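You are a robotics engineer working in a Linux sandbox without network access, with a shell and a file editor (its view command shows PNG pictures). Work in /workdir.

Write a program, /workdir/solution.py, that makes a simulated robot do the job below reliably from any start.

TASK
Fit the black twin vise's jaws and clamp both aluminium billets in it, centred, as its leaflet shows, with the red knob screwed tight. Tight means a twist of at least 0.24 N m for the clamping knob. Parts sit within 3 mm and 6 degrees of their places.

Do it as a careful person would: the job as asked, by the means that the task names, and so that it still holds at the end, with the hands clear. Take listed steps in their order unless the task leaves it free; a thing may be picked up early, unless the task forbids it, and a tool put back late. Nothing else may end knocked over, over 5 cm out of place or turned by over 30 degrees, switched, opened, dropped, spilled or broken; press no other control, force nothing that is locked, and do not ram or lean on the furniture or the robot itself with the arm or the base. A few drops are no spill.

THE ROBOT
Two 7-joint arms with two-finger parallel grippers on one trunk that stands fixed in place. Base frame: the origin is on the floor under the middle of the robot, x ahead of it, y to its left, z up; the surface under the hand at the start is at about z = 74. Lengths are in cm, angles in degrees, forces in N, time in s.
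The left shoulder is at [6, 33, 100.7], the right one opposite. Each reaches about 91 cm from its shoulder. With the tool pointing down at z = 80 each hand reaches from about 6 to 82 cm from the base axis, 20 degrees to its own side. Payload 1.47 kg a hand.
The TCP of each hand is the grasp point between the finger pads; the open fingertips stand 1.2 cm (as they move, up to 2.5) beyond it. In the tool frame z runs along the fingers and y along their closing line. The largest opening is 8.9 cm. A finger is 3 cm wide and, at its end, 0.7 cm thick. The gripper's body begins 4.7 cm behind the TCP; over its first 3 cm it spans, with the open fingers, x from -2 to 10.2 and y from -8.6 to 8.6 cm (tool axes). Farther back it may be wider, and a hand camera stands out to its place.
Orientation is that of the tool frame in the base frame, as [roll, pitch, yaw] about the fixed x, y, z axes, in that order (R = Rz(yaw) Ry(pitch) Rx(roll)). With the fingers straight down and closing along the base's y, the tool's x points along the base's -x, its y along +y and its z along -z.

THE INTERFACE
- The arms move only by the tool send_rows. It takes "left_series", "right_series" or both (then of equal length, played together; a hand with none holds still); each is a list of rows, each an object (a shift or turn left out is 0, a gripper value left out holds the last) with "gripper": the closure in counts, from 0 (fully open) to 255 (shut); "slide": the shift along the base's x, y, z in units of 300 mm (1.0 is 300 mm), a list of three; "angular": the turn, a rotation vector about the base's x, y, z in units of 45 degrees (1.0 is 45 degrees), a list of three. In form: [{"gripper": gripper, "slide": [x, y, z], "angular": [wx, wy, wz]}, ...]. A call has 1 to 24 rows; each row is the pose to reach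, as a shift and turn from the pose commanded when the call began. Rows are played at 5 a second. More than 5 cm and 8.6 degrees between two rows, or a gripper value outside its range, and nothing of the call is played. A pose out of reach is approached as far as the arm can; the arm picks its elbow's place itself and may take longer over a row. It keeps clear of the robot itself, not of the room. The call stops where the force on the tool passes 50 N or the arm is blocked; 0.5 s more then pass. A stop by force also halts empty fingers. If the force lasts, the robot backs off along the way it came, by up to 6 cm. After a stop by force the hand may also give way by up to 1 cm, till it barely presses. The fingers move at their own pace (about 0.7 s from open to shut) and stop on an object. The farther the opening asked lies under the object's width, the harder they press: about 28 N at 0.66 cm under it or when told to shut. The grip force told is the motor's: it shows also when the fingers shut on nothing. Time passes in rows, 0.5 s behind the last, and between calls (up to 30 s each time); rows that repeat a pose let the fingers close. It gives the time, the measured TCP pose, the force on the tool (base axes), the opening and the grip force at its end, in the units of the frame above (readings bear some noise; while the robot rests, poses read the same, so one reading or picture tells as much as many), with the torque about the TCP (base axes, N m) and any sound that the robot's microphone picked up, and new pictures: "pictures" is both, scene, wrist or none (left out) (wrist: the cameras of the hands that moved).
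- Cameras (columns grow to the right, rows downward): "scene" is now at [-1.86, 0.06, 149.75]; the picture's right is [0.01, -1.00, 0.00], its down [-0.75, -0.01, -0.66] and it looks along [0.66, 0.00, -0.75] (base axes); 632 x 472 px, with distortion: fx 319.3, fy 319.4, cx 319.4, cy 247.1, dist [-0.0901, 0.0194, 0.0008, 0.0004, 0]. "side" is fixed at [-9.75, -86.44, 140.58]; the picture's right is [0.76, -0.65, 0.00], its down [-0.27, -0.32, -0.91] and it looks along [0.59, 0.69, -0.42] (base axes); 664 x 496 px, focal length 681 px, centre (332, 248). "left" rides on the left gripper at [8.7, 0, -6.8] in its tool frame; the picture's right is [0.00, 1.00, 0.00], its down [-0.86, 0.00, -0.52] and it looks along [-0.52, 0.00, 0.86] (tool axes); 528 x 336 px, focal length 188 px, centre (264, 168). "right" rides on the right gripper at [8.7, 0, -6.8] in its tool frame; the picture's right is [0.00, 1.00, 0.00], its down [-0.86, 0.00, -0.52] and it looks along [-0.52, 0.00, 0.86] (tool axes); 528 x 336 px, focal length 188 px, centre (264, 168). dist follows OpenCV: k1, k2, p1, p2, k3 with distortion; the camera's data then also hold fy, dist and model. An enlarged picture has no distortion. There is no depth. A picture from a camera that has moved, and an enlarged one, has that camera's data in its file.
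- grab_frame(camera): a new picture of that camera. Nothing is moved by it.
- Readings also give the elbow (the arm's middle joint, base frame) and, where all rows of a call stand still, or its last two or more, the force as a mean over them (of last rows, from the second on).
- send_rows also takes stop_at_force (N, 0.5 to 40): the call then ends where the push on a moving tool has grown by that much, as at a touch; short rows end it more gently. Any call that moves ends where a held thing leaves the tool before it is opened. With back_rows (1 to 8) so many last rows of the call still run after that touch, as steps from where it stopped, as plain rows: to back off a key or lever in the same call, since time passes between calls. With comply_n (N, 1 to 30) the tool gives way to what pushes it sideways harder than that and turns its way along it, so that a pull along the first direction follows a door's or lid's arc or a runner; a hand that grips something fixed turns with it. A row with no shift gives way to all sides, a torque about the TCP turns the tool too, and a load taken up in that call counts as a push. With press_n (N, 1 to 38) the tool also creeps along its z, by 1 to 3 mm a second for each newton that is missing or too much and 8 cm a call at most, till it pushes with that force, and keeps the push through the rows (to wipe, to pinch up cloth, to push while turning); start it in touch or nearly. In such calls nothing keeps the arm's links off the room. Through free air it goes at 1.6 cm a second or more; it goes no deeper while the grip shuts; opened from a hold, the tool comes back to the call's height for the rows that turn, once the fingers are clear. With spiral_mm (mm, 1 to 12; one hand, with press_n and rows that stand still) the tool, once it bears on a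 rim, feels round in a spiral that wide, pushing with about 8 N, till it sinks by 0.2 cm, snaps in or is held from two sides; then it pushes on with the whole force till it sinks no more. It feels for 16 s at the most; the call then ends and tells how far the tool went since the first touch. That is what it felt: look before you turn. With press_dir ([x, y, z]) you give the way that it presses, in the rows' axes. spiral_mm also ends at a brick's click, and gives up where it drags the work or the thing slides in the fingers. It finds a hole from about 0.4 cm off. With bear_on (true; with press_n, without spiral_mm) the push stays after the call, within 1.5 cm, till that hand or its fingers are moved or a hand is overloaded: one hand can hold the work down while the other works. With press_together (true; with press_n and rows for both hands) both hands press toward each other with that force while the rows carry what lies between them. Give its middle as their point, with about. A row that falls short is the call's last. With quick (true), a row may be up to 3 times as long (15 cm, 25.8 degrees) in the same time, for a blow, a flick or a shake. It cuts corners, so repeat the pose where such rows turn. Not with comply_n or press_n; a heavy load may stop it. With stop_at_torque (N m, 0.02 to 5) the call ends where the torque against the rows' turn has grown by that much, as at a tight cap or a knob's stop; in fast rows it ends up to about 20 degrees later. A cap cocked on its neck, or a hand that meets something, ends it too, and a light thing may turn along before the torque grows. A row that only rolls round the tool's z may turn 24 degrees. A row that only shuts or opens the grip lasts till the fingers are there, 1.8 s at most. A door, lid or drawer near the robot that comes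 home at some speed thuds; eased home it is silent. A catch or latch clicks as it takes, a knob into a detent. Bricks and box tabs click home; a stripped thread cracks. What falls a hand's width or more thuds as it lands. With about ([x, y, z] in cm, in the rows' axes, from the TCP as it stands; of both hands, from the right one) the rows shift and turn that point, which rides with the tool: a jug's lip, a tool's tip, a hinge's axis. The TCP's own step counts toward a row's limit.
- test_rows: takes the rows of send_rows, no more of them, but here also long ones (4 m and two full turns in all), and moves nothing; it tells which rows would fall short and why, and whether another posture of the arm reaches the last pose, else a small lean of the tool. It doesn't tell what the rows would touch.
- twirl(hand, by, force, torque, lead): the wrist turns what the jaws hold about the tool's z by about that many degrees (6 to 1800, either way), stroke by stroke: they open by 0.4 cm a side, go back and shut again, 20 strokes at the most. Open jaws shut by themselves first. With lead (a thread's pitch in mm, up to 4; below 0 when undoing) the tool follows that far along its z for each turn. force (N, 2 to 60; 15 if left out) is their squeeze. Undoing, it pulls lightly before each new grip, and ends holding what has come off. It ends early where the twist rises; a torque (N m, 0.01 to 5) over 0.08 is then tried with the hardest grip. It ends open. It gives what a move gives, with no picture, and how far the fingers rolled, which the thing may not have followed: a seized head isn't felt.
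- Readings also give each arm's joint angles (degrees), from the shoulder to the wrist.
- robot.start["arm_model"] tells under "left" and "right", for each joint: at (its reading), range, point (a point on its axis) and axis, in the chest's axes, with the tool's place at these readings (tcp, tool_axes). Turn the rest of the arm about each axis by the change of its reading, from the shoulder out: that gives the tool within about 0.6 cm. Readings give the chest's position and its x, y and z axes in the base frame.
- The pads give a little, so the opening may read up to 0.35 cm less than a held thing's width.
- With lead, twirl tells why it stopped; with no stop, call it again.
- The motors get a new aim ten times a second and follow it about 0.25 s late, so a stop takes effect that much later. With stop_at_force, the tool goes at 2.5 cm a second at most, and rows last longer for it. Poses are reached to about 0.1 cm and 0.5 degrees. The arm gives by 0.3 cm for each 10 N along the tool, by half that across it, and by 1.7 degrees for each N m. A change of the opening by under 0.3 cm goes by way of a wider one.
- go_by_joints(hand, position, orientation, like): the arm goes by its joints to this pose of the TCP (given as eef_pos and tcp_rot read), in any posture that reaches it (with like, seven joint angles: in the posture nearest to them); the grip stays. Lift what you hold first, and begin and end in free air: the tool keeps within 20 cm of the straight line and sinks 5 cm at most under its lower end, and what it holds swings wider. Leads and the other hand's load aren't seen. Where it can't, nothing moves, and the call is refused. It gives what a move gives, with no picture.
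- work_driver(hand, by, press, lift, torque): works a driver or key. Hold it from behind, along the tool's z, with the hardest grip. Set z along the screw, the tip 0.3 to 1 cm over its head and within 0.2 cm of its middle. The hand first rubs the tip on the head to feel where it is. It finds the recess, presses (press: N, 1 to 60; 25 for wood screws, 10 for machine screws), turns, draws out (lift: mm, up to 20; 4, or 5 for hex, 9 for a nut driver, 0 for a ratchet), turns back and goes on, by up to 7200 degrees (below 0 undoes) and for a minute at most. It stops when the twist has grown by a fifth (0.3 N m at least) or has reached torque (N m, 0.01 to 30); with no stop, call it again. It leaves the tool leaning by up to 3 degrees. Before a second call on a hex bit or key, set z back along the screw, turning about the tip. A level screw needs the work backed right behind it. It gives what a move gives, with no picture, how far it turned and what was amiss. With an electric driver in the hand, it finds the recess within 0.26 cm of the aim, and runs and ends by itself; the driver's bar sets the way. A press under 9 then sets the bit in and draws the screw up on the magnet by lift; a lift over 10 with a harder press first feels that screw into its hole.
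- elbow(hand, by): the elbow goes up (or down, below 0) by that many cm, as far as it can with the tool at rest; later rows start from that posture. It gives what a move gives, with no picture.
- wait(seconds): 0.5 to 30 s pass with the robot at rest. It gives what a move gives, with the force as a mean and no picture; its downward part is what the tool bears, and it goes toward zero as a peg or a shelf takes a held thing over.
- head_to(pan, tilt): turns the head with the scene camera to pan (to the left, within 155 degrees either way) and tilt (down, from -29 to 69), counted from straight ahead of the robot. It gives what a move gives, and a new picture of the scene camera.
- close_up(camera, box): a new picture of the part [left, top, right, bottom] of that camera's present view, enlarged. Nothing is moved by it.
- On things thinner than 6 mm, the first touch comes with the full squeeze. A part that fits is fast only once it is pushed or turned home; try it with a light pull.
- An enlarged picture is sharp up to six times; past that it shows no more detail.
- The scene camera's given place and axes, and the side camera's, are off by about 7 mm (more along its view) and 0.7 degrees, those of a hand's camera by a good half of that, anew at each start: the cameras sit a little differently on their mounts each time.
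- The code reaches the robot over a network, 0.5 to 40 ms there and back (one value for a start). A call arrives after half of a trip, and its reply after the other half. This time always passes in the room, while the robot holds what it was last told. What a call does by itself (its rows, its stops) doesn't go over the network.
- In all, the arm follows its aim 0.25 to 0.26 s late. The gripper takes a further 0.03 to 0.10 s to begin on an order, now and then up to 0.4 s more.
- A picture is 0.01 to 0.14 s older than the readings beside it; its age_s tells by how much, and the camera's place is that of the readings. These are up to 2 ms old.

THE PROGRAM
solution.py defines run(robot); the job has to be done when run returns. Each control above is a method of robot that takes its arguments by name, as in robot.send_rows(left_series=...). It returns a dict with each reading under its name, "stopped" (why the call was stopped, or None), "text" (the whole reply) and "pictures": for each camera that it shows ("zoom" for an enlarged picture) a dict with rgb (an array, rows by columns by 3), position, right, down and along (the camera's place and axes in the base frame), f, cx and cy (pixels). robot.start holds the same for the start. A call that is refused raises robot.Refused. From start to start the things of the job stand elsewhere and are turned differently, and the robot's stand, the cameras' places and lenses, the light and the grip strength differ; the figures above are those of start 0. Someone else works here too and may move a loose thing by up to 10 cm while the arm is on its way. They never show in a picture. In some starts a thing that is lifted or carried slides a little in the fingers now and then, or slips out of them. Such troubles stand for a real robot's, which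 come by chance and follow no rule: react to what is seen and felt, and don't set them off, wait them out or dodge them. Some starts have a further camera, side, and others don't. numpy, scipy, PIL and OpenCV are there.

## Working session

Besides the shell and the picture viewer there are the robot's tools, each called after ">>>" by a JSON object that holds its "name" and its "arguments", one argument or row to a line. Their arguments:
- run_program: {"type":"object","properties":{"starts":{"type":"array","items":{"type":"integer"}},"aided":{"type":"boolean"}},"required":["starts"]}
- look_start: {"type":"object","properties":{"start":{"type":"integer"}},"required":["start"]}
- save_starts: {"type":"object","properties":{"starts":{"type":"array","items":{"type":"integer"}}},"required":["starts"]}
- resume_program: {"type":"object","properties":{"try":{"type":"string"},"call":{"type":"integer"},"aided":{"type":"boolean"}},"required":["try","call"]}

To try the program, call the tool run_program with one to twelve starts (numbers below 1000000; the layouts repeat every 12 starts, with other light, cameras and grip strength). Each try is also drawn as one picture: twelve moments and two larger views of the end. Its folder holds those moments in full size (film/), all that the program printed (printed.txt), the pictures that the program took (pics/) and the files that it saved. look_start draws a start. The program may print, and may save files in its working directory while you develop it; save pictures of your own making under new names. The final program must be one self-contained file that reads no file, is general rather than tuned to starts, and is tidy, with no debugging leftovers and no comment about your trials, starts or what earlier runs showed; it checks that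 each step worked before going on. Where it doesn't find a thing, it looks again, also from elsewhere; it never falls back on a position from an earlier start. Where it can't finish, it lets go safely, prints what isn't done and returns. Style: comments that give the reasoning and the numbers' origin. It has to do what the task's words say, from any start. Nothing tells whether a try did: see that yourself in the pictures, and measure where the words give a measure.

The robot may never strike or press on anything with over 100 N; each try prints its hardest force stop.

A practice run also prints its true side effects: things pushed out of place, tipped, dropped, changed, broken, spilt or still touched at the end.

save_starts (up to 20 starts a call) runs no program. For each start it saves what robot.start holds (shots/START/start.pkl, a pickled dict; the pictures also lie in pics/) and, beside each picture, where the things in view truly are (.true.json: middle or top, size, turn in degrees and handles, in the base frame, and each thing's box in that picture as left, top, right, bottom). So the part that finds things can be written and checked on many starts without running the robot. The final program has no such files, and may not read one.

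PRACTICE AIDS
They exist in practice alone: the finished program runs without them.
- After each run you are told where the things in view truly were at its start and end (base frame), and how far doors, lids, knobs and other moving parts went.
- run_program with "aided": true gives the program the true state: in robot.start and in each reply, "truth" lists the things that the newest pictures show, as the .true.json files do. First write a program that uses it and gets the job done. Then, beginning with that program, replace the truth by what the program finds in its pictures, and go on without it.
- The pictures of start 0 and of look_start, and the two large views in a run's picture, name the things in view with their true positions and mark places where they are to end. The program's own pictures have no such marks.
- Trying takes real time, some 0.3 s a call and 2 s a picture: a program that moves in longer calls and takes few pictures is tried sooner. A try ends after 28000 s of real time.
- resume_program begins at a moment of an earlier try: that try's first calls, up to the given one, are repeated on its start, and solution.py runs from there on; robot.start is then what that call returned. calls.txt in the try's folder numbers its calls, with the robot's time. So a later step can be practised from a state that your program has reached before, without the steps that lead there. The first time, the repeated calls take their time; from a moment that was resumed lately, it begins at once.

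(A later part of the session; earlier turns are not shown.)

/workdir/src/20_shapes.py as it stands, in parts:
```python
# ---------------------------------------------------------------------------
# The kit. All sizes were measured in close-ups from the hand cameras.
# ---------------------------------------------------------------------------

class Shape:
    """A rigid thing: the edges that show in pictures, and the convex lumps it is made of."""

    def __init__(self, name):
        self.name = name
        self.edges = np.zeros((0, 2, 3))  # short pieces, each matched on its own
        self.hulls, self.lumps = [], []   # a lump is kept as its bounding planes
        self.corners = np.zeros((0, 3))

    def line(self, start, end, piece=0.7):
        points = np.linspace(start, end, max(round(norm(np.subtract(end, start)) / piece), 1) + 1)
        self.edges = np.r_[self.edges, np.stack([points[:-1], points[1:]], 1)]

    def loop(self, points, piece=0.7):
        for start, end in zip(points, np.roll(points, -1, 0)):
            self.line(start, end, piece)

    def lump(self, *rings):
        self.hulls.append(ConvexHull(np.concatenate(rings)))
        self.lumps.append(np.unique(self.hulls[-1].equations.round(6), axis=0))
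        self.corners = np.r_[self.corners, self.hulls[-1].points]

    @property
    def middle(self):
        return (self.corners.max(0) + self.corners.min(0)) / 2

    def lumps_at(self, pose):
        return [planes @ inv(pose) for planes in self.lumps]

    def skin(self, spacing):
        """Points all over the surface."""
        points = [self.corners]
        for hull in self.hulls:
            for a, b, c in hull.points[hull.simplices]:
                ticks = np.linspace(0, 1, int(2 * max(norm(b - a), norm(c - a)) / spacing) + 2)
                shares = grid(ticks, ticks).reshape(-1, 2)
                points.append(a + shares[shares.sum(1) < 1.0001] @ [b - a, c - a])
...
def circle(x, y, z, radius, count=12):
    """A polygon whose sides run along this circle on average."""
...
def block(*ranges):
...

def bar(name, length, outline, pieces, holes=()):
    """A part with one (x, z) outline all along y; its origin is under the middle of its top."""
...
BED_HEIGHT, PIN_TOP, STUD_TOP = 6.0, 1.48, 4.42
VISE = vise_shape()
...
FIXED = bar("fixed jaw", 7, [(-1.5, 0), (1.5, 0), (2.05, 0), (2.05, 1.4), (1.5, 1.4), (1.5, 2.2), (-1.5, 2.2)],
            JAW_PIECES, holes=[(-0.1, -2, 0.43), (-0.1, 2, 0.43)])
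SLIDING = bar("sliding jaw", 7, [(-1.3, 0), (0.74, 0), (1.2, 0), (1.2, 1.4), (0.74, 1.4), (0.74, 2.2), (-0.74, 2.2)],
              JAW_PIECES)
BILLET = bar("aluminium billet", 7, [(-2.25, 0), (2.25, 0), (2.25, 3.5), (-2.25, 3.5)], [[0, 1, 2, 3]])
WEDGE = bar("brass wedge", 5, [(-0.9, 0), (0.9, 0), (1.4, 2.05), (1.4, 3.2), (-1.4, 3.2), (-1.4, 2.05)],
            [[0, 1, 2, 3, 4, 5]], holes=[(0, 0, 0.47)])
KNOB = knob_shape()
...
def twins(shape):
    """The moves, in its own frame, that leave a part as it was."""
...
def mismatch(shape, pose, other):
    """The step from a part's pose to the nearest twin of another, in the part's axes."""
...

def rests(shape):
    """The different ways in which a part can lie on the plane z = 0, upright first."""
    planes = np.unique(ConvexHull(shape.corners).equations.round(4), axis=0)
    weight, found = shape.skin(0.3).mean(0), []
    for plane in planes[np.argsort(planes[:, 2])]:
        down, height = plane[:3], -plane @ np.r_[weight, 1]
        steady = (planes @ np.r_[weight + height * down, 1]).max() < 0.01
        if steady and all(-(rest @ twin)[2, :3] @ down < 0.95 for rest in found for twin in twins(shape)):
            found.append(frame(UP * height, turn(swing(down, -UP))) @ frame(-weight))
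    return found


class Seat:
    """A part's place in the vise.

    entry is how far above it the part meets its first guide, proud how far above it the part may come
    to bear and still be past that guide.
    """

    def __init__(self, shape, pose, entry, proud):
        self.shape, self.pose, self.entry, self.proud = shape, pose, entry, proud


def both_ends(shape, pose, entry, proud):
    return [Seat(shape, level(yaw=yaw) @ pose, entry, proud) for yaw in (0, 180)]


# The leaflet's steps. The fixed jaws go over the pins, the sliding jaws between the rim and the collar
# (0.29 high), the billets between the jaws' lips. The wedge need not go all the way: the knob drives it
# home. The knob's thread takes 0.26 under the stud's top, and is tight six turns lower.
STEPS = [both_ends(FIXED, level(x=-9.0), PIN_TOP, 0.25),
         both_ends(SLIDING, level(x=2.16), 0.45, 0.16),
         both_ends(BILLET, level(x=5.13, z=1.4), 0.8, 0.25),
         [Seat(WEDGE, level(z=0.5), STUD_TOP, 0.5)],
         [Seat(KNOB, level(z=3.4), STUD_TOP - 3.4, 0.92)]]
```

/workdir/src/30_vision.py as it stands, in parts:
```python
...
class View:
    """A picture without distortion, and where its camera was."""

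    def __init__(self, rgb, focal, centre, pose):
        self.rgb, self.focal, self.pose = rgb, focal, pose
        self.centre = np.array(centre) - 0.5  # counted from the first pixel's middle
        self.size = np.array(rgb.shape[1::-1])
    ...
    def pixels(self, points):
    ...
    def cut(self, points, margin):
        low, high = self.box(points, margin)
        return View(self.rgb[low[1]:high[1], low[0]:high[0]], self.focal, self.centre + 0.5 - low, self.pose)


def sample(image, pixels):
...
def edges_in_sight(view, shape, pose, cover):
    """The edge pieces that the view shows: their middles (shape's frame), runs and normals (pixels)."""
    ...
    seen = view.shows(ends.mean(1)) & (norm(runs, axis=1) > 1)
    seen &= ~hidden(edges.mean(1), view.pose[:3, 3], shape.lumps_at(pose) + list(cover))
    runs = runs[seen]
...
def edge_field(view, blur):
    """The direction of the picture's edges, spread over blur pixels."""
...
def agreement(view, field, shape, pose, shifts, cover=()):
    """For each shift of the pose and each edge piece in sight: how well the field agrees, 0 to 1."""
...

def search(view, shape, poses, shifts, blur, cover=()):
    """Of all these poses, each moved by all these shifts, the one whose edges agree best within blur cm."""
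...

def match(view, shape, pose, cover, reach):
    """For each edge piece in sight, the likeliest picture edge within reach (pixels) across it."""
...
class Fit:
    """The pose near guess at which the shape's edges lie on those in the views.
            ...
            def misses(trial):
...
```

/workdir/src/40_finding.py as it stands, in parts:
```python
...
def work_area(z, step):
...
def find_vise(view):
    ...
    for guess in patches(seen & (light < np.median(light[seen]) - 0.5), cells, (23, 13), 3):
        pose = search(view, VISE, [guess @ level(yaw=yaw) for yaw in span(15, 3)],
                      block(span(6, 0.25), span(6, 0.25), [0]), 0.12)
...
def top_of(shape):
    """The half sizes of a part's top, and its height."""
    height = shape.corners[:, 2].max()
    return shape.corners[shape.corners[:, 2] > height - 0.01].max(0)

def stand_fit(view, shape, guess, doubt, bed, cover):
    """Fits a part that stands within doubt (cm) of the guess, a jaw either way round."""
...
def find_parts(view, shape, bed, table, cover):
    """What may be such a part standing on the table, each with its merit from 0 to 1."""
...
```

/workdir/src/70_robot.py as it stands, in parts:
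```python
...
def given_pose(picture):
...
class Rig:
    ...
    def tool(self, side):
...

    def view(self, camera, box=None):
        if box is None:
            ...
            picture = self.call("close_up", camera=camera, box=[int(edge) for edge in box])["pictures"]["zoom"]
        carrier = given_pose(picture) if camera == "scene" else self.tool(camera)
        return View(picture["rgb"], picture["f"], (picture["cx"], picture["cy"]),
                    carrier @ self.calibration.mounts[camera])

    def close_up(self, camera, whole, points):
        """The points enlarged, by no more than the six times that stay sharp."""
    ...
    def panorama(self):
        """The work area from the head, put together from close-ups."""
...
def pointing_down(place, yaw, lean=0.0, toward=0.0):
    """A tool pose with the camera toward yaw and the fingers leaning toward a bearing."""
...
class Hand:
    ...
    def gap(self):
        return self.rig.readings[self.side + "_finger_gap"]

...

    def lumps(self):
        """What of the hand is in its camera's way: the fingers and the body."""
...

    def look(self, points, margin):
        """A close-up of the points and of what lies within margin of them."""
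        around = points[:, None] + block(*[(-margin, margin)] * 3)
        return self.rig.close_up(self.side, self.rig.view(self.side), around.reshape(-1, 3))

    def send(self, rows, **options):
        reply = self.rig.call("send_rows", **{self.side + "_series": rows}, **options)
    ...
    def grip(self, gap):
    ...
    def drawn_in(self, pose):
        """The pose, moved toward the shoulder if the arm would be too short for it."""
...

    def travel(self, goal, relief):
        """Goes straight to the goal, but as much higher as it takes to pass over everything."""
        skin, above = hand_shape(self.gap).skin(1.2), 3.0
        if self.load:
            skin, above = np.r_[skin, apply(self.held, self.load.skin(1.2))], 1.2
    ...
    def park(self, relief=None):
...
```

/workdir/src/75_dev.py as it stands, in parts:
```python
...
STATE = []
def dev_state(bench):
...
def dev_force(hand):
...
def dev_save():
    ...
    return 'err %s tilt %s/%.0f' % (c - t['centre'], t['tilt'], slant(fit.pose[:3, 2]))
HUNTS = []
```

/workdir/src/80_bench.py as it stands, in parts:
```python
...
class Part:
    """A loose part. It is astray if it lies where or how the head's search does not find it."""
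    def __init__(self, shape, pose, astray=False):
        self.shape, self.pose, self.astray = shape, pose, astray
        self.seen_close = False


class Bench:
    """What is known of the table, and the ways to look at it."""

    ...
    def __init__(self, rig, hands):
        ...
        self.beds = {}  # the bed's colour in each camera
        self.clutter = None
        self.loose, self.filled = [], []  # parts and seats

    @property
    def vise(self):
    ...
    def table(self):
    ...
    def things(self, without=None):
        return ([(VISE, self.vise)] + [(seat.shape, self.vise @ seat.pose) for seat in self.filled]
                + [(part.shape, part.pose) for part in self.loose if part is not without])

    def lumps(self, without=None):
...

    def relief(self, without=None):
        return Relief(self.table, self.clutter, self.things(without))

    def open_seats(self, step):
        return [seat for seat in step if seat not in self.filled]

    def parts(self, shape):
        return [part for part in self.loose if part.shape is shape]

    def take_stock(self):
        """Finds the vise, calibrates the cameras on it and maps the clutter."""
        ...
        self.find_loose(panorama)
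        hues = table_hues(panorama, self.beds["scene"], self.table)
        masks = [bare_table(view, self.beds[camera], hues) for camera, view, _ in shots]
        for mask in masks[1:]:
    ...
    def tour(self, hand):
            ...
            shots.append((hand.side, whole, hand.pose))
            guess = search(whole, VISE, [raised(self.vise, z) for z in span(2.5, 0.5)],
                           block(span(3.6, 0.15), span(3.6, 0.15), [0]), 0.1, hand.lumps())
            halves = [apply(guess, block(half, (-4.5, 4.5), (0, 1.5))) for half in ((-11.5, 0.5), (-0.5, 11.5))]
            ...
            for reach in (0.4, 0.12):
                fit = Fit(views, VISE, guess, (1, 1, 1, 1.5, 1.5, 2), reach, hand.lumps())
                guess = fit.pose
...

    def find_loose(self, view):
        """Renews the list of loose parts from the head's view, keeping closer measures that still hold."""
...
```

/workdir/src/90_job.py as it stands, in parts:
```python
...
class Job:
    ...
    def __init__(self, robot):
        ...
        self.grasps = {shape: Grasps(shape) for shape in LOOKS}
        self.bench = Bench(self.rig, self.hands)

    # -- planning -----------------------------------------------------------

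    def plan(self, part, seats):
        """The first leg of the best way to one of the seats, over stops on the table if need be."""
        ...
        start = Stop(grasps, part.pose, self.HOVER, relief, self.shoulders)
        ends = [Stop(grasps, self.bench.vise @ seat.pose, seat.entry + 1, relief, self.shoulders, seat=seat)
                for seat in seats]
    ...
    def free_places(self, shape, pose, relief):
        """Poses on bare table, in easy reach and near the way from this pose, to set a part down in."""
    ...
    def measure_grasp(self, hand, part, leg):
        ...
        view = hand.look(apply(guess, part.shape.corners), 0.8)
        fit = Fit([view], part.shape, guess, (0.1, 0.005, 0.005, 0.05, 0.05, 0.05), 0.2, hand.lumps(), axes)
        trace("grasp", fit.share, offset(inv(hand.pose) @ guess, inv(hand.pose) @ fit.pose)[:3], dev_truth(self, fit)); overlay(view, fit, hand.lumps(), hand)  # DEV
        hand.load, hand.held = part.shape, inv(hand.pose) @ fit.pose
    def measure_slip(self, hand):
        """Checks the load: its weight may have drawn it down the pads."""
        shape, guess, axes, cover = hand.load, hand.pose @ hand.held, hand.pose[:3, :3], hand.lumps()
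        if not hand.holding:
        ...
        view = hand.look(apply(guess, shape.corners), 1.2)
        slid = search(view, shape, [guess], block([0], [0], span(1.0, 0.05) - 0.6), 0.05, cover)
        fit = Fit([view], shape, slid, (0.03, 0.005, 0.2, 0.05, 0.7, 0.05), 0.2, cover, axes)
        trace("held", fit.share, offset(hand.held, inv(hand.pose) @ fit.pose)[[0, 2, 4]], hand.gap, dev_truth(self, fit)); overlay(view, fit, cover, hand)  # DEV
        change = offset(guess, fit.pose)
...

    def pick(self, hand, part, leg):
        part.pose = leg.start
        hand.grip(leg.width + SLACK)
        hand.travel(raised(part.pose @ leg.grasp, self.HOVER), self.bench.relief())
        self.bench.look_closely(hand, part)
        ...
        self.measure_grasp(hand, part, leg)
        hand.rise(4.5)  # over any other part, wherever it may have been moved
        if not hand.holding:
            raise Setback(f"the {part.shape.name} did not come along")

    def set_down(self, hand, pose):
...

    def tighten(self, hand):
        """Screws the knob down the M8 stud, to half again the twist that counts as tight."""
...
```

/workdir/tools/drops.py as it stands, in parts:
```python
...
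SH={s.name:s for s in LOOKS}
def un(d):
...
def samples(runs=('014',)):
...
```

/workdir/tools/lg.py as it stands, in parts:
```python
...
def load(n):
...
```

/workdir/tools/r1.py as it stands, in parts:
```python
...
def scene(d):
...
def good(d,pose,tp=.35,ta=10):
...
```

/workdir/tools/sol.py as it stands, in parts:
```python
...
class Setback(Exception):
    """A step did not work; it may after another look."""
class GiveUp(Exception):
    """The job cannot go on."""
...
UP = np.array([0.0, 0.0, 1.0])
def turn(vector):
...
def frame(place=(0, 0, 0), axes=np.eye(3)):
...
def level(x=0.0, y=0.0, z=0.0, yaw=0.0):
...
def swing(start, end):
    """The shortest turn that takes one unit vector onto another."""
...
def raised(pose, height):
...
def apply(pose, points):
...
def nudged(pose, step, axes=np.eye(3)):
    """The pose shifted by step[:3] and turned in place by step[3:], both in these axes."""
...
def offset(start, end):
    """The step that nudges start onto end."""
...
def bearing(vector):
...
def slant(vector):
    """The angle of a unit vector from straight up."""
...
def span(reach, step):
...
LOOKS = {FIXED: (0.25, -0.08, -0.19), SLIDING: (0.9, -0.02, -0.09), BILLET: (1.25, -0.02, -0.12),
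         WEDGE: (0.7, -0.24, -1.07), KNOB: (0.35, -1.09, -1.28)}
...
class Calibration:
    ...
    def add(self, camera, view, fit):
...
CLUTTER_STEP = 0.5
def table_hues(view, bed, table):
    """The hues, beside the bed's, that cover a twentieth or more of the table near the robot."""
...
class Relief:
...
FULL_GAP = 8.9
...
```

```bash
cd /workdir && cp -r src src_v2 && python3 - <<'E'
def edit(p,*pairs):
    s=open(p).read()
    for pair in pairs:
        if len(pair)==2:
            assert s.count(pair[0])==1,(p,pair[0],s.count(pair[0])); s=s.replace(*pair)
        else:
            a=s.index(pair[0]); b=s.index(pair[1],a) if pair[1] else len(s); s=s[:a]+pair[2]+s[b:]
    open(p,'w').write(s)
import inspect
open('tools/ed.py','w').write('''def edit(p,*pairs):
    p='/workdir/src/'+p; s=open(p).read()
    for pair in pairs:
        if len(pair)==2:
            assert s.count(pair[0])==1,(p,pair[0],s.count(pair[0])); s=s.replace(*pair)
        else:
            a=s.index(pair[0]); b=s.index(pair[1],a) if pair[1] else len(s); s=s[:a]+pair[2]+s[b:]
    open(p,'w').write(s)
''')
edit('src/20_shapes.py',('def rests(shape)',None,'''def rests(shape):
    """The ways in which a part lies firmly on the plane z = 0 with its y axis level, upright first."""
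    outline, weight = ConvexHull(shape.corners[:, ::2].round(4)), shape.skin(0.3).mean(0)
    found = []
    for (x, z, depth), ends in zip(outline.equations, outline.points[outline.simplices]):
        feet = (ends - weight[::2]) @ (z, -x)
        if min(feet.max(), -feet.min()) > 0.3:
            down = np.array([x, 0, z])
            found.append(frame(-UP * (down @ weight + depth), turn(swing(down, -UP))) @ frame(-weight))
    return sorted(found, key=lambda rest: -rest[2, 2])


class Seat:
    """A part's place in the vise, and the way in.

    The part is let down, and then moved on by finish (its own axes) to end at pose. It meets its first
    guide entry cm above where it is let down, and is past that guide if it bears less than proud above.
    """

    def __init__(self, shape, pose, entry, proud, finish=(0, 0, 0)):
        self.shape, self.pose, self.entry, self.proud = shape, pose, entry, proud
        self.finish = np.array(finish, float)

    def has(self, miss):
        """Whether a part with this mismatch is in place; a little stricter than the task's 3 mm, 6 degrees."""
        return (np.abs(miss) < (0.27, 0.22, max(self.proud, 0.28), 3, 5.5, 5)).all()

    def guides(self, miss):
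        """Whether a part with this mismatch is down in the guides, wherever along the jaws."""
        limits = (0.45, 3 if self.shape is BILLET else 0.3, self.proud - self.finish[2], 3, 5.5, 5)
        return (np.abs(miss) < limits).all()


def both_ends(shape, pose, *way_in):
    return [Seat(shape, level(yaw=yaw) @ pose, *way_in) for yaw in (0, 180)]


# The leaflet's steps. The fixed jaws go over the pins. The sliding jaws go inside the rim, and are then
# pushed back to the collar, to leave the billets room between the jaws' lips. The wedge need not go all the
# way: the knob drives it home. The knob's thread takes 0.26 under the stud's top; six turns make it tight.
STEPS = [both_ends(FIXED, level(x=-9.0), PIN_TOP, 0.25),
         both_ends(SLIDING, level(x=2.0), 0.45, 0.16, (-0.16, 0, 0)),
         both_ends(BILLET, level(x=5.13, z=1.4), 0.8, 0.25),
         [Seat(WEDGE, level(z=0.5), STUD_TOP, 0.5)],
         [Seat(KNOB, level(z=3.4), 0.26, 0.16, (0, 0, -0.76))]]
'''))
edit('src/30_vision.py',
('''    """A picture without distortion, and where its camera was."""

    def __init__(self, rgb, focal, centre, pose):
        self.rgb, self.focal, self.pose = rgb, focal, pose
''','''    """A picture without distortion, where its camera was, and the lumps of the fingers before it."""

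    def __init__(self, rgb, focal, centre, pose, fingers=()):
        self.rgb, self.focal, self.pose, self.fingers = rgb, focal, pose, fingers
'''),
('''        return View(self.rgb[low[1]:high[1], low[0]:high[0]], self.focal, self.centre + 0.5 - low, self.pose)''',
'''        return View(self.rgb[low[1]:high[1], low[0]:high[0]], self.focal, self.centre + 0.5 - low,
                    self.pose, self.fingers)'''),
("shape.lumps_at(pose) + list(cover))","[*shape.lumps_at(pose), *cover, *view.fingers])"),
('def search(','def match(','''def search(views, shape, poses, shifts, blur, cover=()):
    """Of all these poses, each moved by all these shifts, the one whose edges agree best within blur cm."""
    corners = np.concatenate([apply(pose, shape.corners) for pose in poses])
    scores = np.zeros((len(poses), len(shifts)))
    for view in views:
        scale = view.scale(poses[0])
        view = view.cut(corners, 10 + 1.5 * scale * np.abs(shifts).max())
        field = edge_field(view, blur * scale)
        scores += [agreement(view, field, shape, pose, shifts, cover).sum(1) for pose in poses]
    pose, shift = np.unravel_index(scores.argmax(), scores.shape)
    return frame(shifts[shift]) @ poses[pose] if scores.any() else poses[0]


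'''))
edit('src/40_finding.py',("search(view, VISE","search([view], VISE"),("search(view, shape","search([view], shape"),
("    height = shape.corners[:, 2].max()\n","    height = shape.corners[:, 2].max()\n"))
open('src/55_lost.py','w').write('''# ---------------------------------------------------------------------------
# Finding a part that has fallen or is hidden: it may lie anywhere, on any side
# ---------------------------------------------------------------------------

def newcomers(before, now, bare, parts, relief):
    """Places where the head sees something new that is neither table nor one of these parts, largest first."""
    unexplained = 1 - bare
    for shape, pose in parts:
        outline = cv2.convexHull(now.pixels(widened(apply(pose, shape.corners), 0.4)).astype(np.int32))
        cv2.fillConvexPoly(unexplained, outline, 0)
    cells = work_area(0, 0.25)
    cells[..., 2] = relief.heights[relief.cells(cells)] + 2  # about where a lying part's top is
    change = norm(sample(now.tones, now.pixels(cells)) - sample(before.tones, before.pixels(cells)), axis=-1)
    # Grain changes the tones by under 5.
    amount = ndimage.gaussian_filter((change > 25) * sample(unexplained, now.pixels(cells)), 6)
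    peaks = (amount == ndimage.maximum_filter(amount, 25)) & (amount > 0.1)
    return list(cells[peaks][np.argsort(-amount[peaks])[:5]])


def attitudes(shape, step=15):
    """Turns of a part about its middle, all round and step degrees apart."""
    counts = np.arange(int(41253 / step ** 2)) + 0.5  # a sphere has 41253 square degrees
    heights, angles = 1 - 2 * counts / len(counts), counts * np.pi * (3 - np.sqrt(5))  # a sunflower spiral
    spiral = np.c_[np.sqrt(1 - heights ** 2)[:, None] * np.c_[np.cos(angles), np.sin(angles)], heights]
    taken = np.zeros((0, 3))
    for down in [-rest[2, :3] for rest in rests(shape)] + list(spiral):
        if (taken @ down < np.cos(np.radians(0.6 * step))).all():
            taken = np.r_[taken, [twin[:3, :3] @ down for twin in twins(shape)]]
            for yaw in range(0, 360, step):
                yield level(yaw=yaw) @ frame(axes=turn(swing(down, -UP))) @ frame(-shape.middle)


def lying_poses(views, shape, place, relief):
    """Poses in which the part could lie on the relief near the place, those that fit the views best first."""
    fields = [edge_field(view, 0.15 * view.scale(frame(place))) for view in views]
    skin, sides = shape.skin(0.6), circle(0, 0, 0, 1, 8)
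    places = block(span(3.5, 0.25), span(3.5, 0.25), [0])
    found = []
    for attitude in attitudes(shape):
        pose, arms = frame(place) @ attitude, apply(attitude, skin)
        points = (place + arms).astype(np.float32) + places[:, None].astype(np.float32)
        gaps = points[..., 2] - relief.heights[relief.cells(points)]
        drops = gaps.min(1, keepdims=True)
        # It must nearly touch on all sides of its middle; half a step's tilt lifts one end by 0.7 cm.
        borne = ((gaps < drops + 0.7) @ (arms @ sides.T > 0).astype(np.float32)).all(1)
        if borne.any():
            shifts = (places - drops * UP)[borne]
            # Edges that lie anywhere agree by about a third.
            scores = sum((agreement(view, field, shape, pose, shifts) - 0.33).sum(1)
                         for view, field in zip(views, fields))
            found.append((scores.max(), frame(shifts[scores.argmax()]) @ pose))
    return [pose for _, pose in sorted(found, key=lambda entry: -entry[0])]


def best_fit(views, shape, guesses, cover):
    """Of the fits from these guesses, the one that explains most of the views."""
    strengths = [norm(edge_field(view, 0), axis=2) for view in views]

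    def settle(guess):
        for reach in (0.4, 0.15):
            fit = Fit(views, shape, guess, np.repeat([0.5, 10], 3), reach, cover)
            guess = fit.pose
        return fit

    def evidence(fit):
        # Drawing the edges makes each picture edge count once: a jaw taken the wrong way up has as many
        # edges matched as the right way up, but two of them on one.
        total = 0
        for view, strength in zip(views, strengths):
            points, runs, _ = edges_in_sight(view, shape, fit.pose, cover)
            ends = view.pixels(apply(fit.pose, points))[:, None] + runs[:, None] * [[-0.5], [0.5]]
            drawn = cv2.polylines(np.zeros(strength.shape, np.uint8), ends.round().astype(np.int32), False, 1, 3)
            total += (strength[drawn > 0] - 0.2).sum()
        return total * fit.share

    return max(map(settle, guesses), key=evidence)
''')
edit('src/20_shapes.py',('''def bar(name''','''def widened(points, margin):
    return (points[:, None] + block(*[(-margin, margin)] * 3)).reshape(-1, 3)


def bar(name'''))
edit('src/70_robot.py',
('''        carrier = given_pose(picture) if camera == "scene" else self.tool(camera)
        return View(picture["rgb"], picture["f"], (picture["cx"], picture["cy"]),
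                    carrier @ self.calibration.mounts[camera])
''','''        if camera == "scene":
            carrier, fingers = given_pose(picture), []
        else:
            carrier = self.tool(camera)
            fingers = hand_shape(self.gap(camera)).lumps_at(carrier)[:3]
        return View(picture["rgb"], picture["f"], (picture["cx"], picture["cy"]),
                    carrier @ self.calibration.mounts[camera], fingers)
'''),
('''    def view(self, camera''','''    def gap(self, side):
        return self.readings[side + "_finger_gap"]

    def view(self, camera'''),
('''        return self.rig.readings[self.side + "_finger_gap"]''','''        return self.rig.gap(self.side)'''),
('    def lumps(self):','    def send(','''    def look(self, points, margin):
        """A close-up of the points and of what lies within margin of them."""
        return self.rig.close_up(self.side, self.rig.view(self.side), widened(points, margin))

'''),
('''    def travel(self, goal, relief):
        """Goes straight to the goal, but as much higher as it takes to pass over everything."""
        skin, above = hand_shape(self.gap).skin(1.2), 3.0
''','''    def travel(self, goal, relief, above=3.0):
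        """Goes straight to the goal, but as much higher as it takes to pass over everything."""
        skin = hand_shape(self.gap).skin(1.2)
'''))
edit('src/80_bench.py',
('''        self.seen_close = False
''',''),
('''        self.clutter = None
        self.loose, self.filled = [], []  # parts and seats
''','''        self.first_sight = self.hues = self.clutter = None
        self.loose, self.filled = [], []  # parts and seats
        self.fallen = set()               # shapes of which one has been dropped
'''),
('''    def open_seats(self, step):
        return [seat for seat in step if seat not in self.filled]

    def parts(self, shape):
        return [part for part in self.loose if part.shape is shape]
''','''    def open_seats(self, shape):
        return [seat for step in STEPS for seat in step if seat.shape is shape and seat not in self.filled]

    def parts(self, shape):
        return [part for part in self.loose if part.shape is shape]

    def wanted(self):
        """The shapes that are still to be fitted, in the leaflet's order."""
        return [step[0].shape for step in STEPS if self.open_seats(step[0].shape)]

    def missing(self):
        return [shape for shape in self.wanted() if len(self.parts(shape)) < len(self.open_seats(shape))]

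    # -- the first look -----------------------------------------------------
'''),
('''        hues = table_hues(panorama, self.beds["scene"], self.table)
        masks = [bare_table(view, self.beds[camera], hues)''','''        self.first_sight, self.hues = panorama, table_hues(panorama, self.beds["scene"], self.table)
        masks = [bare_table(view, self.beds[camera], self.hues)'''),
("search(whole, VISE","search([whole], VISE"),(", 0.1, hand.lumps())",", 0.1)"),("reach, hand.lumps())","reach)"),
('    def find_loose(',None,'''    # -- loose parts --------------------------------------------------------

    def find_loose(self, view):
        """Renews the list of loose parts from the head's view; returns places that are worth a closer look."""
        earlier = [part for part in self.loose if not part.astray]
        self.loose = [part for part in self.loose if part.astray]
        cover, doubtful = self.lumps(), []
        for shape in self.missing():
            fits = find_parts(view, shape, self.beds["scene"], self.table, cover)
            for fit in sorted(fits, key=lambda fit: -fit.merit):
                if fit.merit > 0.2: trace("found", shape.name, fit.merit, fit.others, offset(np.eye(4), fit.pose)[[0, 1, 5]])  # DEV
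                same = [part for part in earlier if part.shape is shape
                        and (np.abs(mismatch(shape, part.pose, fit.pose)) < np.repeat([0.6, 7], 3)).all()]
                part = same[0] if same else Part(shape, fit.pose)
                if shape not in self.missing() or any(norm(part.place - other.place) < 2 for other in self.loose):
                    continue
                # Parts have merits from 0.55 up, other things under 0.4. A jaw on its head passes too.
                if fit.merit > 0.46 and (same or shape not in self.fallen):
                    self.loose.append(part)
                elif fit.merit > 0.25:
                    doubtful.append(part)
        return [part.place for part in doubtful + earlier if part not in self.loose]

    def survey(self):
        """Looks where the loose parts are now: with the head, and with a hand for those that it misses."""
        for hand in self.hands:
            hand.park(self.relief())
        sight = self.rig.panorama()
        leads = self.find_loose(sight)
        if self.missing():
            bare = bare_table(sight, self.beds["scene"], self.hues)
            news = newcomers(self.first_sight, sight, bare, self.things()[1:], self.relief())
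            # The head does not see behind the vise, and a black jaw hardly shows on it.
            behind = 8.5 * np.sign(self.vise[0, 1])
            nooks = [(x, y, z) for y, z in ((behind, 2 - BED_HEIGHT), (0, 2)) for x in (-3, 3, -9, 9)]
            self.hunt(news + leads + list(apply(self.vise, nooks)))

    def hunt(self, leads):
        """Looks round these places till no part is missing."""
        visited = []
        while leads and self.missing():
            place = leads.pop(0)
            if any(norm(place - other) < 2 for other in visited):
                continue
            visited.append(place)
            views, = self.look_round([place + block((-6, 6), (-6, 6), [0])])
            fit = max((self.recognise(views, shape, place) for shape in self.missing()), key=lambda fit: fit.share)
            part = Part(fit.shape, fit.pose, astray=True)
            trace("hunt", fit.shape.name, place, fit.share, part.place, dev_truth(self, fit)); dev_hunt(self, views, fit, place)  # DEV
            # A part that is there shows over two thirds of its edges, chance gives up to a half. One at
            # the rim of the search may really lie beyond it.
            if fit.share > 0.5 and np.abs(part.place - place)[:2].max() > 2.8:
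                leads.insert(0, part.place)
            elif fit.share > 0.6:
                self.loose.append(part)
                # If it was missed at the first look, it was taken for clutter.
                near = norm(work_area(part.place[2], CLUTTER_STEP) - part.place, axis=-1) < 6
                if self.clutter[near].max(initial=0) < 7:
                    self.clutter[near] = 0

    def recognise(self, views, shape, place):
        """Fits a part that lies anyhow near the place. One that has slid onto a pin is under the relief."""
        guided = [raised(self.vise @ seat.pose, height) for seat in self.open_seats(shape)
                  for height in np.linspace(0, seat.entry - seat.finish[2], 6)]
        guesses = [pose for pose in guided if norm((pose[:3, 3] - place)[:2]) < 5]
        return best_fit(views, shape, guesses + lying_poses(views, shape, place, self.relief(clutter=False))[:40],
                        self.lumps())

    def look_round(self, targets):
        """For each target, a set of points: close-ups of it from four sides."""
        place, relief = np.concatenate(targets).mean(0), self.relief()
        hand, other = sorted(self.hands, key=lambda hand: norm(hand.shoulder - place))
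        other.park(relief)
        hand.grip(FULL_GAP)
        out, skin = bearing(place - hand.shoulder), hand_shape(FULL_GAP).skin(1.2)
        views = []
        for roll in (130, 45, -45, -130):
            pose = hand.drawn_in(pointing_down(place, out + roll, 5, out) @ level(x=2, z=-11))
            # 6 cm clear a lost part, wherever it lies.
            hand.travel(raised(pose, max(relief.lack(apply(pose, skin), 1.5) + 6, 0)), relief, 6)
            whole = self.rig.view(hand.side)
            views.append([self.rig.close_up(hand.side, whole, widened(points, 1)) for points in targets])
        return list(zip(*views))

    def look_closely(self, hand, part):
        """Measures the part from just above; it may have been moved while the arm came."""
        view = hand.look(apply(part.pose, part.shape.corners), 1.0)
        fit = stand_fit(view, part.shape, part.pose, 0.8, self.beds[hand.side], self.lumps(part))
        change = offset(part.pose, fit.pose)
        trace("close", fit.share, fit.others, change); overlay(view, fit, self.lumps(part))  # DEV
        if fit.share < 0.35:
            self.loose.remove(part)
            raise Setback(f"the {part.shape.name} is not where it was")
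        if part.shape is KNOB and abs(part.pose[2, 2]) > 0.99:
            change[5] = 0  # it is round
        part.pose = nudged(part.pose, change)
        if norm(change[:3]) > 0.5 or norm(change[3:]) > 6:
            raise Setback(f"the {part.shape.name} lies otherwise than it seemed")

    # -- fitted parts -------------------------------------------------------

    def sits(self, views, seat):
        """Whether the views show the part in its seat."""
        shape, pose, cover = seat.shape, self.vise @ seat.pose, self.lumps(seat)
        guess = search(views, shape, [pose], block(span(1, 0.05), span(1, 0.05), [0]), 0.05, cover)
        fit = Fit(views, shape, guess, (0.3, 0.3, 0.2, 2, 2, 3), 0.3, cover)
        trace("placed", len(views), shape.name, fit.share, mismatch(shape, pose, fit.pose), dev_truth(self, fit)); overlay(views[0], fit, cover)  # DEV
        return fit.share > 0.5 and seat.has(mismatch(shape, pose, fit.pose))

    def inspect(self, seats):
        """Looks at fitted parts from all round. Those that are out of place count as lost."""
        targets = [apply(self.vise @ seat.pose, seat.shape.corners) for seat in seats]
        wrong = [seat for seat, views in zip(seats, self.look_round(targets)) if not self.sits(views, seat)]
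        self.filled = [seat for seat in self.filled if seat not in wrong]
        self.hunt([apply(self.vise @ seat.pose, seat.shape.middle) for seat in wrong])

    def check_seat(self, hand, seat):
        """Makes sure that the part just let go is in its place. One view judges depth poorly."""
        self.filled.append(seat)
        if not self.sits([hand.look(apply(self.vise @ seat.pose, seat.shape.corners), 1.0)], seat):
            self.inspect([seat])
'''),
('''        return ([(VISE, self.vise)] + [(seat.shape, self.vise @ seat.pose) for seat in self.filled]
''','''        return ([(VISE, self.vise)]
                + [(seat.shape, self.vise @ seat.pose) for seat in self.filled if seat is not without]
'''),
('''    def relief(self, without=None):
        return Relief(self.table, self.clutter, ''','''    def relief(self, without=None, clutter=True):
        return Relief(self.table, self.clutter * clutter, '''))
E
grep -h STOP runs/01[234]_*/trace.txt | cut -d' ' -f3- | sed 's/row [0-9]*/row N/' | cut -c1-150 | sort | uniq -c; grep -h TEXT runs/01[234]_*/trace.txt | cut -d' ' -f3- | sed 's/[0-9.]\+/N/g' | cut -c1-170 | sort | uniq -c
```

```text
     15 STOP send_rows stopped in row N (left hand): it sank and bears again, or is held from two sides; the commanded pose is now the measured one
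     15 STOP send_rows stopped in row N (right hand): it sank and bears again, or is held from two sides; the commanded pose is now the measured one
      3 STOP send_rows stopped in row N (right hand): the held thing left the tool; the commanded pose is now the measured one
     15 STOP twirl the twist at the wrist rose to the torque asked for
      3 TEXT heard: thud
     19 TEXT left hand out of reach, approached as far as the arm can: row N (row N: the arm is stretched; short by N cm and N degrees)
      3 TEXT stopped in row N (right hand): the held thing left the tool; the commanded pose is now the measured one
```

```bash
cd /workdir && grep -c "out of reach" runs/01[234]_*/trace.txt | grep -v ':0'; cd tools; python3 - <<'E'
from ed import edit
edit('80_bench.py',('''        self.shape, self.pose, self.astray = shape, pose, astray
''','''        self.shape, self.pose, self.astray = shape, pose, astray

    @property
    def place(self):
        return apply(self.pose, self.shape.middle)
'''))
edit('90_job.py',
("0.2, hand.lumps(), axes)","0.2, axes=axes)"),("overlay(view, fit, hand.lumps(), hand)","overlay(view, fit, [], hand)"),
("shape, guess, axes, cover = hand.load, hand.pose @ hand.held, hand.pose[:3, :3], hand.lumps()","shape, guess = hand.load, hand.pose @ hand.held"),
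("search(view, shape, [guess], block([0], [0], span(1.0, 0.05) - 0.6), 0.05, cover)","search([view], shape, [guess], block([0], [0], span(1.0, 0.05) - 0.6), 0.05)"),
("0.2, cover, axes)","0.2, axes=hand.pose[:3, :3])"),("overlay(view, fit, cover, hand)","overlay(view, fit, [], hand)"),
("raised(part.pose @ leg.grasp, self.HOVER), self.bench.relief())","raised(part.pose @ leg.grasp, self.HOVER), self.bench.relief())"),
("Stop(grasps, self.bench.vise @ seat.pose, seat.entry + 1, relief, self.shoulders, seat=seat)","Stop(grasps, self.bench.vise @ seat.pose, seat.depth + 1, relief, self.shoulders, seat)"),
("    def pick(","    def take_hold("),
('''        hand.rise(4.5)  # over any other part, wherever it may have been moved
        if not hand.holding:
            raise Setback(f"the {part.shape.name} did not come along")
''','''
    def lift(self, hand):
        hand.rise(4.5)  # over any other part, wherever it may have been moved
        if not hand.holding:
            raise Setback(f"the {hand.load.name} did not come along")
'''),
('    def tighten(',None,'''    def adjust(self, hand, pose):
        """Slides a part that is already in its guides along them to this pose, and presses it down."""
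        along = pose[:3, 1]
        hand.feel(frame(along * (along @ (pose - hand.pose @ hand.held)[:3, 3])) @ hand.aim, 12, 0.2)
        hand.feel(raised(hand.aim, -0.6), 6, 0.25)

    def tighten(self, hand):
        """Screws the knob down the M8 stud, to half again the twist that counts as tight."""
        hand.load = None
        for _ in range(5):  # a call makes up to three turns
            reply = self.rig.call("twirl", hand=hand.side, by=1800, force=25, torque=0.36, lead=1.25)
            hand.aim = hand.pose
            trace("twirl", reply.get("fingers rolled"), reply["stopped"], hand.pose[:3, 3], hand.gap)  # DEV
            if reply["stopped"]:
                break
        if "torque asked for" not in (reply["stopped"] or ""):
            raise Setback("the knob has not come tight")

    def bring(self, shape):
        """Brings a part of this shape into its seat, or one leg nearer to it."""
        dev_state(self.bench)  # DEV
        if not self.bench.parts(shape):
            raise Setback(f"no {shape.name} is to be found")
        plans = [(part, self.plan(part, self.bench.open_seats(shape))) for part in self.bench.parts(shape)]
        # One that lies astray comes first: it may be in the other's way.
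        part, leg = min(plans, key=lambda plan: plan[1].cost - 100 * plan[0].astray)
        trace("plan", shape.name, leg.cost, leg.hand, leg.width, slant(-(leg.start @ leg.grasp)[:3, 2]), leg.start[:3, 3], leg.end[:3, 3], slant(leg.end[:, 2]))  # DEV
        if not np.isfinite(leg.cost):
            raise GiveUp(f"no hand can get at the {shape.name}")
        hand, seat = self.hands[leg.hand], leg.seat
        self.hands[1 - leg.hand].park(self.bench.relief())
        self.take_hold(hand, part, leg)
        if not seat:
            self.lift(hand)
            self.set_down(hand, leg.end)
            return
        if seat.guides(mismatch(shape, leg.end, part.pose)):
            self.adjust(hand, leg.end)
        else:
            self.lift(hand)
            self.insert(hand, seat, leg.end @ frame(-seat.finish))
        if shape is SLIDING:
            hand.feel(frame(2.5 * leg.end[:3, :3] @ seat.finish) @ hand.aim, 5, 0.1)  # till it meets the collar
            trace("slid", offset(np.eye(4), inv(leg.end) @ hand.pose @ hand.held), dev_force(hand))  # DEV
        if shape is KNOB:
            self.tighten(hand)
        hand.release()
        self.bench.check_seat(hand, seat)

    # -- setbacks -----------------------------------------------------------

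    def put_back(self, hand):
        """Sets the load down on a free place on the table."""
        grasps, relief = self.grasps[hand.load].only(inv(hand.held), hand.gap), self.bench.relief()
        stops = [Stop(grasps, pose, 2, relief, [hand.shoulder])
                 for pose in self.free_places(hand.load, hand.pose @ hand.held, relief)]
        stop = min(stops, key=lambda stop: stop.costs[0, 0])
        self.set_down(hand, stop.poses[stop.choice[0, 0]])

    def free_hands(self):
        for hand in self.hands:
            if hand.load:
                self.jolted = True
            if hand.holding:
                self.put_back(hand)
            elif not hand.parked:
                if hand.load:
                    self.bench.fallen.add(hand.load)
                hand.release()

    def run(self):
        self.bench.take_stock()
        setbacks, troubled = 0, False
        for _ in range(40):  # eight parts, most of them in one leg
            try:
                if troubled:
                    self.free_hands()
                self.bench.survey()
                if self.jolted and self.bench.filled:
                    self.bench.inspect(self.bench.filled)
                troubled = self.jolted = False
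                if not self.bench.wanted():
                    return
                self.bring(self.bench.wanted()[0])
            except (Setback, self.rig.robot.Refused) as setback:
                print("Setback:", setback)
                trace("SETBACK", setback, [(t["name"], t["centre"], t["tilt"]) for t in self.rig.readings.get("truth", []) if t.get("tilt") and t["name"] in [s.name for s in LOOKS]])  # DEV
                setbacks, troubled = setbacks + 1, True
                if setbacks > 12:
                    break
        raise GiveUp("too many tries have failed")


def run(robot):
    job = Job(robot)
    dev_start(job)  # DEV
    try:
        job.run()
        print("Done: both billets are clamped and the knob is tight.")
    except (GiveUp, Setback, robot.Refused) as reason:
        print(f"Not done: {reason}. Still to fit:", ", ".join(shape.name for shape in job.bench.wanted()))
    finally:  # DEV
        dev_save()  # DEV
'''),
('''        self.bench = Bench(self.rig, self.hands)
''','''        self.bench = Bench(self.rig, self.hands)
        self.jolted = False  # whether a load has fallen or jammed since the fitted parts were last seen
'''))
edit('20_shapes.py',('''        self.finish = np.array(finish, float)
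''','''        self.finish, self.depth = np.array(finish, float), entry - finish[2]
'''))
edit('80_bench.py',("seat.entry - seat.finish[2]","seat.depth"))
edit('75_dev.py',("HUNTS = []",'''HUNTS = []
def dev_hunt(bench, views, fit, place):
    dev_state(bench)
    for v in views[1:3]: overlay(v, fit, bench.lumps())
    HUNTS.append(dict(shape=fit.shape.name, state=STATE[-1], spot=place, truth=bench.rig.readings.get('truth'), T1=[], pose=fit.pose, share=fit.share, views=[dict(rgb=v.rgb, f=v.focal, c=v.centre + .5, cam=v.pose, fingers=v.fingers) for v in views]))
def dev_start(job):
    pass
'''))
E
cd ..; python3 build.py; cd tools; cat > r8.py <<'E'
from drops import *
from r1 import scene,good
import time,sys
from multiprocessing import Pool
def job(d):
    shape=SH[d['shape']]; views=[un(v) for v in d['views']]; relief,cover=scene(d); t0=time.time()
    fit=best_fit(views,shape,lying_poses(views,shape,d['spot'],relief)[:40],cover)
    print(d['id'],d['shape'],'%.2f'%fit.share,good(d,fit.pose),'%.2f %.0fs'%(relief.lack(apply(fit.pose,shape.skin(.3)),0),time.time()-t0),flush=True)
    return d['id'],(d['shape'],fit.pose,good(d,fit.pose),d['state'])
if __name__=='__main__':
    for s in LOOKS: print(s.name,[round(slant(r[:,2])) for r in rests(s)])
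    with Pool(2) as p: R=dict(p.imap(job,({k:v for k,v in d.items() if k not in('before','after')} for d in samples())))
    pickle.dump(R,open('recog.pkl','wb'))
E
OMP_NUM_THREADS=1 OPENBLAS_NUM_THREADS=1 nohup python3 r8.py > r8.txt 2>&1 &
sleep 45; cat r8.txt
```

```text
runs/012_start3/trace.txt:1
runs/012_start4/trace.txt:8
runs/012_start5/trace.txt:1
runs/012_start9/trace.txt:9
1632 lines
fixed jaw [0, 90, 90, 125, 180]
sliding jaw [0, 90, 104, 180]
aluminium billet [0, 90, 90, 180]
brass wedge [0, 76, 76, 180]
clamping knob [0, 77, 77, 180]
120.0 aluminium billet 0.77 True -0.11 26s
120.1 sliding jaw 0.85 True -0.07 38s
```

```bash
cd /workdir/tools; python3 - <<'E'
from ed import edit
edit('75_dev.py',('def dev_start(job):',None,'''DROPS = 3
def dev_start(job):
    if not DROPS: return
    rng = np.random.default_rng(int(abs(job.rig.robot.start['left_eef_pos'][0]) * 100))
    chosen = set(rng.permutation(8)[:DROPS].tolist())
    follow, travel, insert = Hand.follow, Hand.travel, Job.insert
    armed = [False]
    def insert2(self, hand, seat, pose):
        k = len(self.bench.filled); armed[0] = k in chosen; chosen.discard(k)
        insert(self, hand, seat, pose)
    def follow2(self, poses):
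        if armed[0] and norm((poses[-1] - self.aim)[:2, 3]) > 3:
            armed[0] = False
            k = int(rng.uniform(.25, 1) * len(poses)); j = max(k - 4, 0)
            if j: follow(self, poses[:j])
            batch = poses[j:k + 2]; g = round(255 * max(1 - (self.gap + 1) / FULL_GAP, 0))
            rows = [{"slide": (s[:3] / 30).tolist(), "angular": (s[3:] / 45).tolist()} for s in (offset(self.aim, p) for p in batch)]
            for r in rows[k - j:]: r['gripper'] = g
            self.send(rows); self.aim = batch[-1]
            trace('INJECT', self.load.name, (self.pose @ self.held)[:3, 3])
            self.grip(self.gap_asked)
            raise Setback('injected ' + self.load.name)
        follow(self, poses)
    Hand.follow, Job.insert = follow2, insert2
'''))
E
cd ..; python3 build.py; sleep 500; cat tools/r8.txt
```

```text
1654 lines
fixed jaw [0, 90, 90, 125, 180]
sliding jaw [0, 90, 104, 180]
aluminium billet [0, 90, 90, 180]
brass wedge [0, 76, 76, 180]
clamping knob [0, 77, 77, 180]
120.0 aluminium billet 0.77 True -0.11 26s
120.1 sliding jaw 0.85 True -0.07 38s
120.2 fixed jaw 0.79 True -0.07 46s
120.3 brass wedge 0.71 True 0.05 34s
120.4 aluminium billet 0.74 True -0.10 26s
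120.5 fixed jaw 0.81 True 0.07 47s
120.6 sliding jaw 0.81 True -0.03 36s
122.0 aluminium billet 0.79 True -0.05 24s
122.1 brass wedge 0.79 True -0.00 36s
122.2 sliding jaw 0.78 True -0.07 35s
122.3 aluminium billet 0.74 True 0.01 20s
122.4 sliding jaw 0.43 False 0.01 37s
122.6 clamping knob 0.75 True 0.09 6s
122.5 fixed jaw 0.84 True -0.04 45s
123.0 clamping knob 0.76 True -0.05 7s
122.7 fixed jaw 0.70 True -0.17 40s
123.1 sliding jaw 0.81 True -0.09 34s
123.2 aluminium billet 0.72 True 0.02 24s
123.3 fixed jaw 0.78 True -0.05 41s
123.4 brass wedge 0.86 True -0.05 34s
123.5 aluminium billet 0.68 True 0.02 20s
123.6 sliding jaw 0.87 True -0.06 36s
125.0 clamping knob 0.70 True -0.05 7s
123.7 fixed jaw 0.81 True 0.13 43s
125.1 aluminium billet 0.75 True -0.05 24s
125.2 brass wedge 0.70 True 0.27 26s
125.3 sliding jaw 0.80 True 0.02 33s
125.4 fixed jaw 0.84 True -0.04 45s
125.5 sliding jaw 0.81 True 0.10 32s
127.0 aluminium billet 0.78 True -0.05 25s
127.1 fixed jaw 0.79 True -0.02 47s
127.2 sliding jaw 0.83 True -0.01 34s
127.3 sliding jaw 0.43 False 1.04 37s
127.4 fixed jaw 0.76 True -0.11 46s
```

```bash
cd /workdir/tools; sleep 100; tail -8 r8.txt; cat > r9.py <<'E'
from drops import *
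import time,sys,types
from multiprocessing import Pool
R=pickle.load(open('recog.pkl','rb'))
G={}
def mk(st,shape):
    job=Job.__new__(Job); job.shoulders=[np.array([6,33,100.7]),np.array([6,-33,100.7])]
    if shape not in G: G[shape]=Grasps(shape)
    job.grasps=G; rig=types.SimpleNamespace(calibration=types.SimpleNamespace(vise=st['vise']))
    b=job.bench=Bench(rig,[]); b.clutter=st['clutter']
    k=[s[0].shape for s in STEPS].index(shape)
    b.filled=[s for step in STEPS[:k] for s in step]
    b.loose=[Part(SH[n],p) for n,p in st['loose'] if SH[n] in b.wanted()]
    return job
def go(i):
    n,pose,ok,st=R[i]; shape=SH[n]
    if not ok: return
    job=mk(st,shape); part=Part(shape,pose); job.bench.loose.append(part); t0=time.time(); s='%s %s %s %.0f:'%(i,n[:9],part.place.round(),slant(pose[:,2]))
    for k in range(6):
        leg=job.plan(part,job.bench.open_seats(shape))
        s+=' | %.1f h%d w%.1f %.0f>%.0f t%.0f'%(leg.cost,leg.hand,leg.width,slant(-(leg.start@leg.grasp)[:3,2]),slant(-(leg.end@leg.grasp)[:3,2]),slant(leg.end[:,2]))
        if leg.seat or not np.isfinite(leg.cost): break
        part.pose=leg.end
    print(s,'%.0fs'%(time.time()-t0),flush=True)
if __name__=='__main__':
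    with Pool(2) as p: p.map(go,sys.argv[1:] or list(R),1)
E
OMP_NUM_THREADS=1 OPENBLAS_NUM_THREADS=1 timeout 450 python3 r9.py
```

```text
127.4 fixed jaw 0.76 True -0.11 46s
127.5 brass wedge 0.81 True -0.07 31s
127.6 aluminium billet 0.45 False -0.25 21s
129.0 brass wedge 0.75 True -0.13 31s
129.1 sliding jaw 0.84 True -0.02 35s
129.3 aluminium billet 0.81 True -0.09 25s
129.2 fixed jaw 0.87 True 0.05 48s
129.4 aluminium billet 0.80 True -0.06 24sTraceback (most recent call last):
  File "/workdir/tools/r9.py", line 4, in <module>
    R=pickle.load(open('recog.pkl','rb'))
                  ~~~~^^^^^^^^^^^^^^^^^^
FileNotFoundError: [Errno 2] No such file or directory: 'recog.pkl'
```

```bash
cd /workdir/tools; sleep 30; OMP_NUM_THREADS=1 OPENBLAS_NUM_THREADS=1 timeout 540 python3 r9.py
```

```text
120.1 sliding j [54. -2. 75.] 1: | 3.3 h1 w7.0 1>0 t0 1s
120.0 aluminium [82. -5. 76.] 90: | inf h0 w4.5 90>0 t0 11s
120.3 brass wed [80. 11. 75.] 77: | 24.7 h0 w5.0 24>24 t76 | 15.4 h0 w5.0 26>50 t0 | 6.0 h1 w5.0 0>0 t0 15s
120.4 aluminium [ 78. -24.  76.] 179: | 3.0 h1 w7.0 9>10 t0 1s
120.2 fixed jaw [ 85. -13.  75.] 180: | 35.8 h1 w7.0 30>30 t180 | 23.2 h0 w7.0 20>35 t125 | 16.0 h0 w7.0 25>10 t90 | 10.8 h0 w7.0 40>50 t0 40s
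120.5 fixed jaw [80. 23. 75.] 179: | 26.1 h0 w7.0 51>40 t90 | 10.9 h0 w7.0 40>50 t0 18s
122.0 aluminium [69. -8. 82.] 175: | 4.7 h1 w4.5 5>0 t0 1s
120.6 sliding j [ 68. -28.  75.] 126: | inf h0 w2.5 126>0 t0 6s
122.1 brass wed [46.  5. 76.] 180: | inf h0 w2.8 180>0 t0 8s
122.2 sliding j [66. -1. 82.] 125: | inf h0 w2.5 125>0 t0 7s
122.3 aluminium [77.  4. 76.] 180: | 5.8 h0 w7.0 20>20 t0 1s
122.5 fixed jaw [53. -2. 75.] 0: | 2.5 h0 w7.0 0>0 t0 1s
122.6 clamping  [60.  0. 76.] 179: | inf h0 w3.5 179>0 t0 4s
123.0 clamping  [ 71. -17.  76.] 76: | inf h0 w3.5 76>0 t0 4s
122.7 fixed jaw [65.  1. 83.] 89: | 10.6 h0 w7.0 42>50 t0 10s
123.2 aluminium [63. 20. 76.] 179: | 2.6 h0 w7.0 1>0 t0 1s
123.3 fixed jaw [ 70. -10.  82.] 26: | 3.6 h1 w7.0 6>20 t0 1s
123.1 sliding j [ 55. -12.  75.] 91: | inf h0 w2.5 91>0 t0 6s
123.5 aluminium [ 77. -11.  76.] 179: | 4.0 h1 w7.0 9>10 t0 1s
123.6 sliding j [68.  2. 81.] 5: | inf h0 w2.5 5>0 t0 2s
123.4 brass wed [ 56. -10.  76.] 180: | inf h0 w2.8 180>0 t0 8s
125.0 clamping  [ 74. -18.  76.] 76: | 21.9 h1 w3.5 15>3 t77 | 14.5 h1 w3.5 37>40 t0 | 4.4 h1 w3.5 0>0 t0 8s
125.1 aluminium [ 80. -13.  76.] 180: | 4.4 h1 w7.0 20>20 t0 1s
123.7 fixed jaw [59. -6. 75.] 127: | 22.9 h1 w7.0 13>50 t90 | 11.0 h1 w7.0 40>50 t0 19s
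125.3 sliding j [ 77. -11.  75.] 126: | inf h0 w2.5 126>0 t0 5s
125.4 fixed jaw [ 75. -30.  75.] 0: | 2.7 h1 w7.0 0>0 t0 1s
125.2 brass wed [70. 12. 76.] 79: | 38.8 h0 w5.0 35>18 t76 | 15.6 h0 w5.0 26>50 t0 | 6.2 h1 w5.0 0>0 t0 15s
127.0 aluminium [79.  7. 76.] 0: | 9.6 h0 w4.5 20>20 t0 1s
125.5 sliding j [83. -2. 75.] 129: | inf h0 w2.5 129>0 t0 6s
127.2 sliding j [66. 23. 75.] 179: | inf h0 w2.5 179>0 t0 7s
127.1 fixed jaw [83. -3. 75.] 180: | 26.7 h1 w7.0 30>25 t125 | 16.1 h0 w7.0 25>10 t90 | 10.9 h1 w7.0 40>50 t0 29s
127.5 brass wed [67. 16. 76.] 1: | 7.8 h0 w5.0 29>30 t0 1s
129.0 brass wed [73. 14. 77.] 90: | inf h0 w2.8 90>0 t0 6s
127.4 fixed jaw [68. 20. 75.] 180: | 26.9 h0 w7.0 20>35 t125 | 16.2 h0 w7.0 25>10 t90 | 10.8 h0 w7.0 50>40 t0 27s
129.1 sliding j [58. -0. 75.] 129: | inf h0 w2.5 129>0 t0 7s
129.3 aluminium [84.  6. 76.] 0: | 10.1 h0 w4.5 30>30 t0 3s
129.4 aluminium [78.  5. 76.] 0: | 3.1 h0 w7.0 20>20 t0 1s
129.5 sliding j [ 66. -30.  75.] 1: | 4.2 h1 w7.0 1>0 t0 1s
129.2 fixed jaw [83.  0. 75.] 179: | 38.2 h0 w3.6 40>40 t180 | 23.3 h1 w7.0 20>35 t125 | 16.0 h0 w7.0 25>10 t90 | 10.9 h1 w7.0 40>50 t0 35s
```

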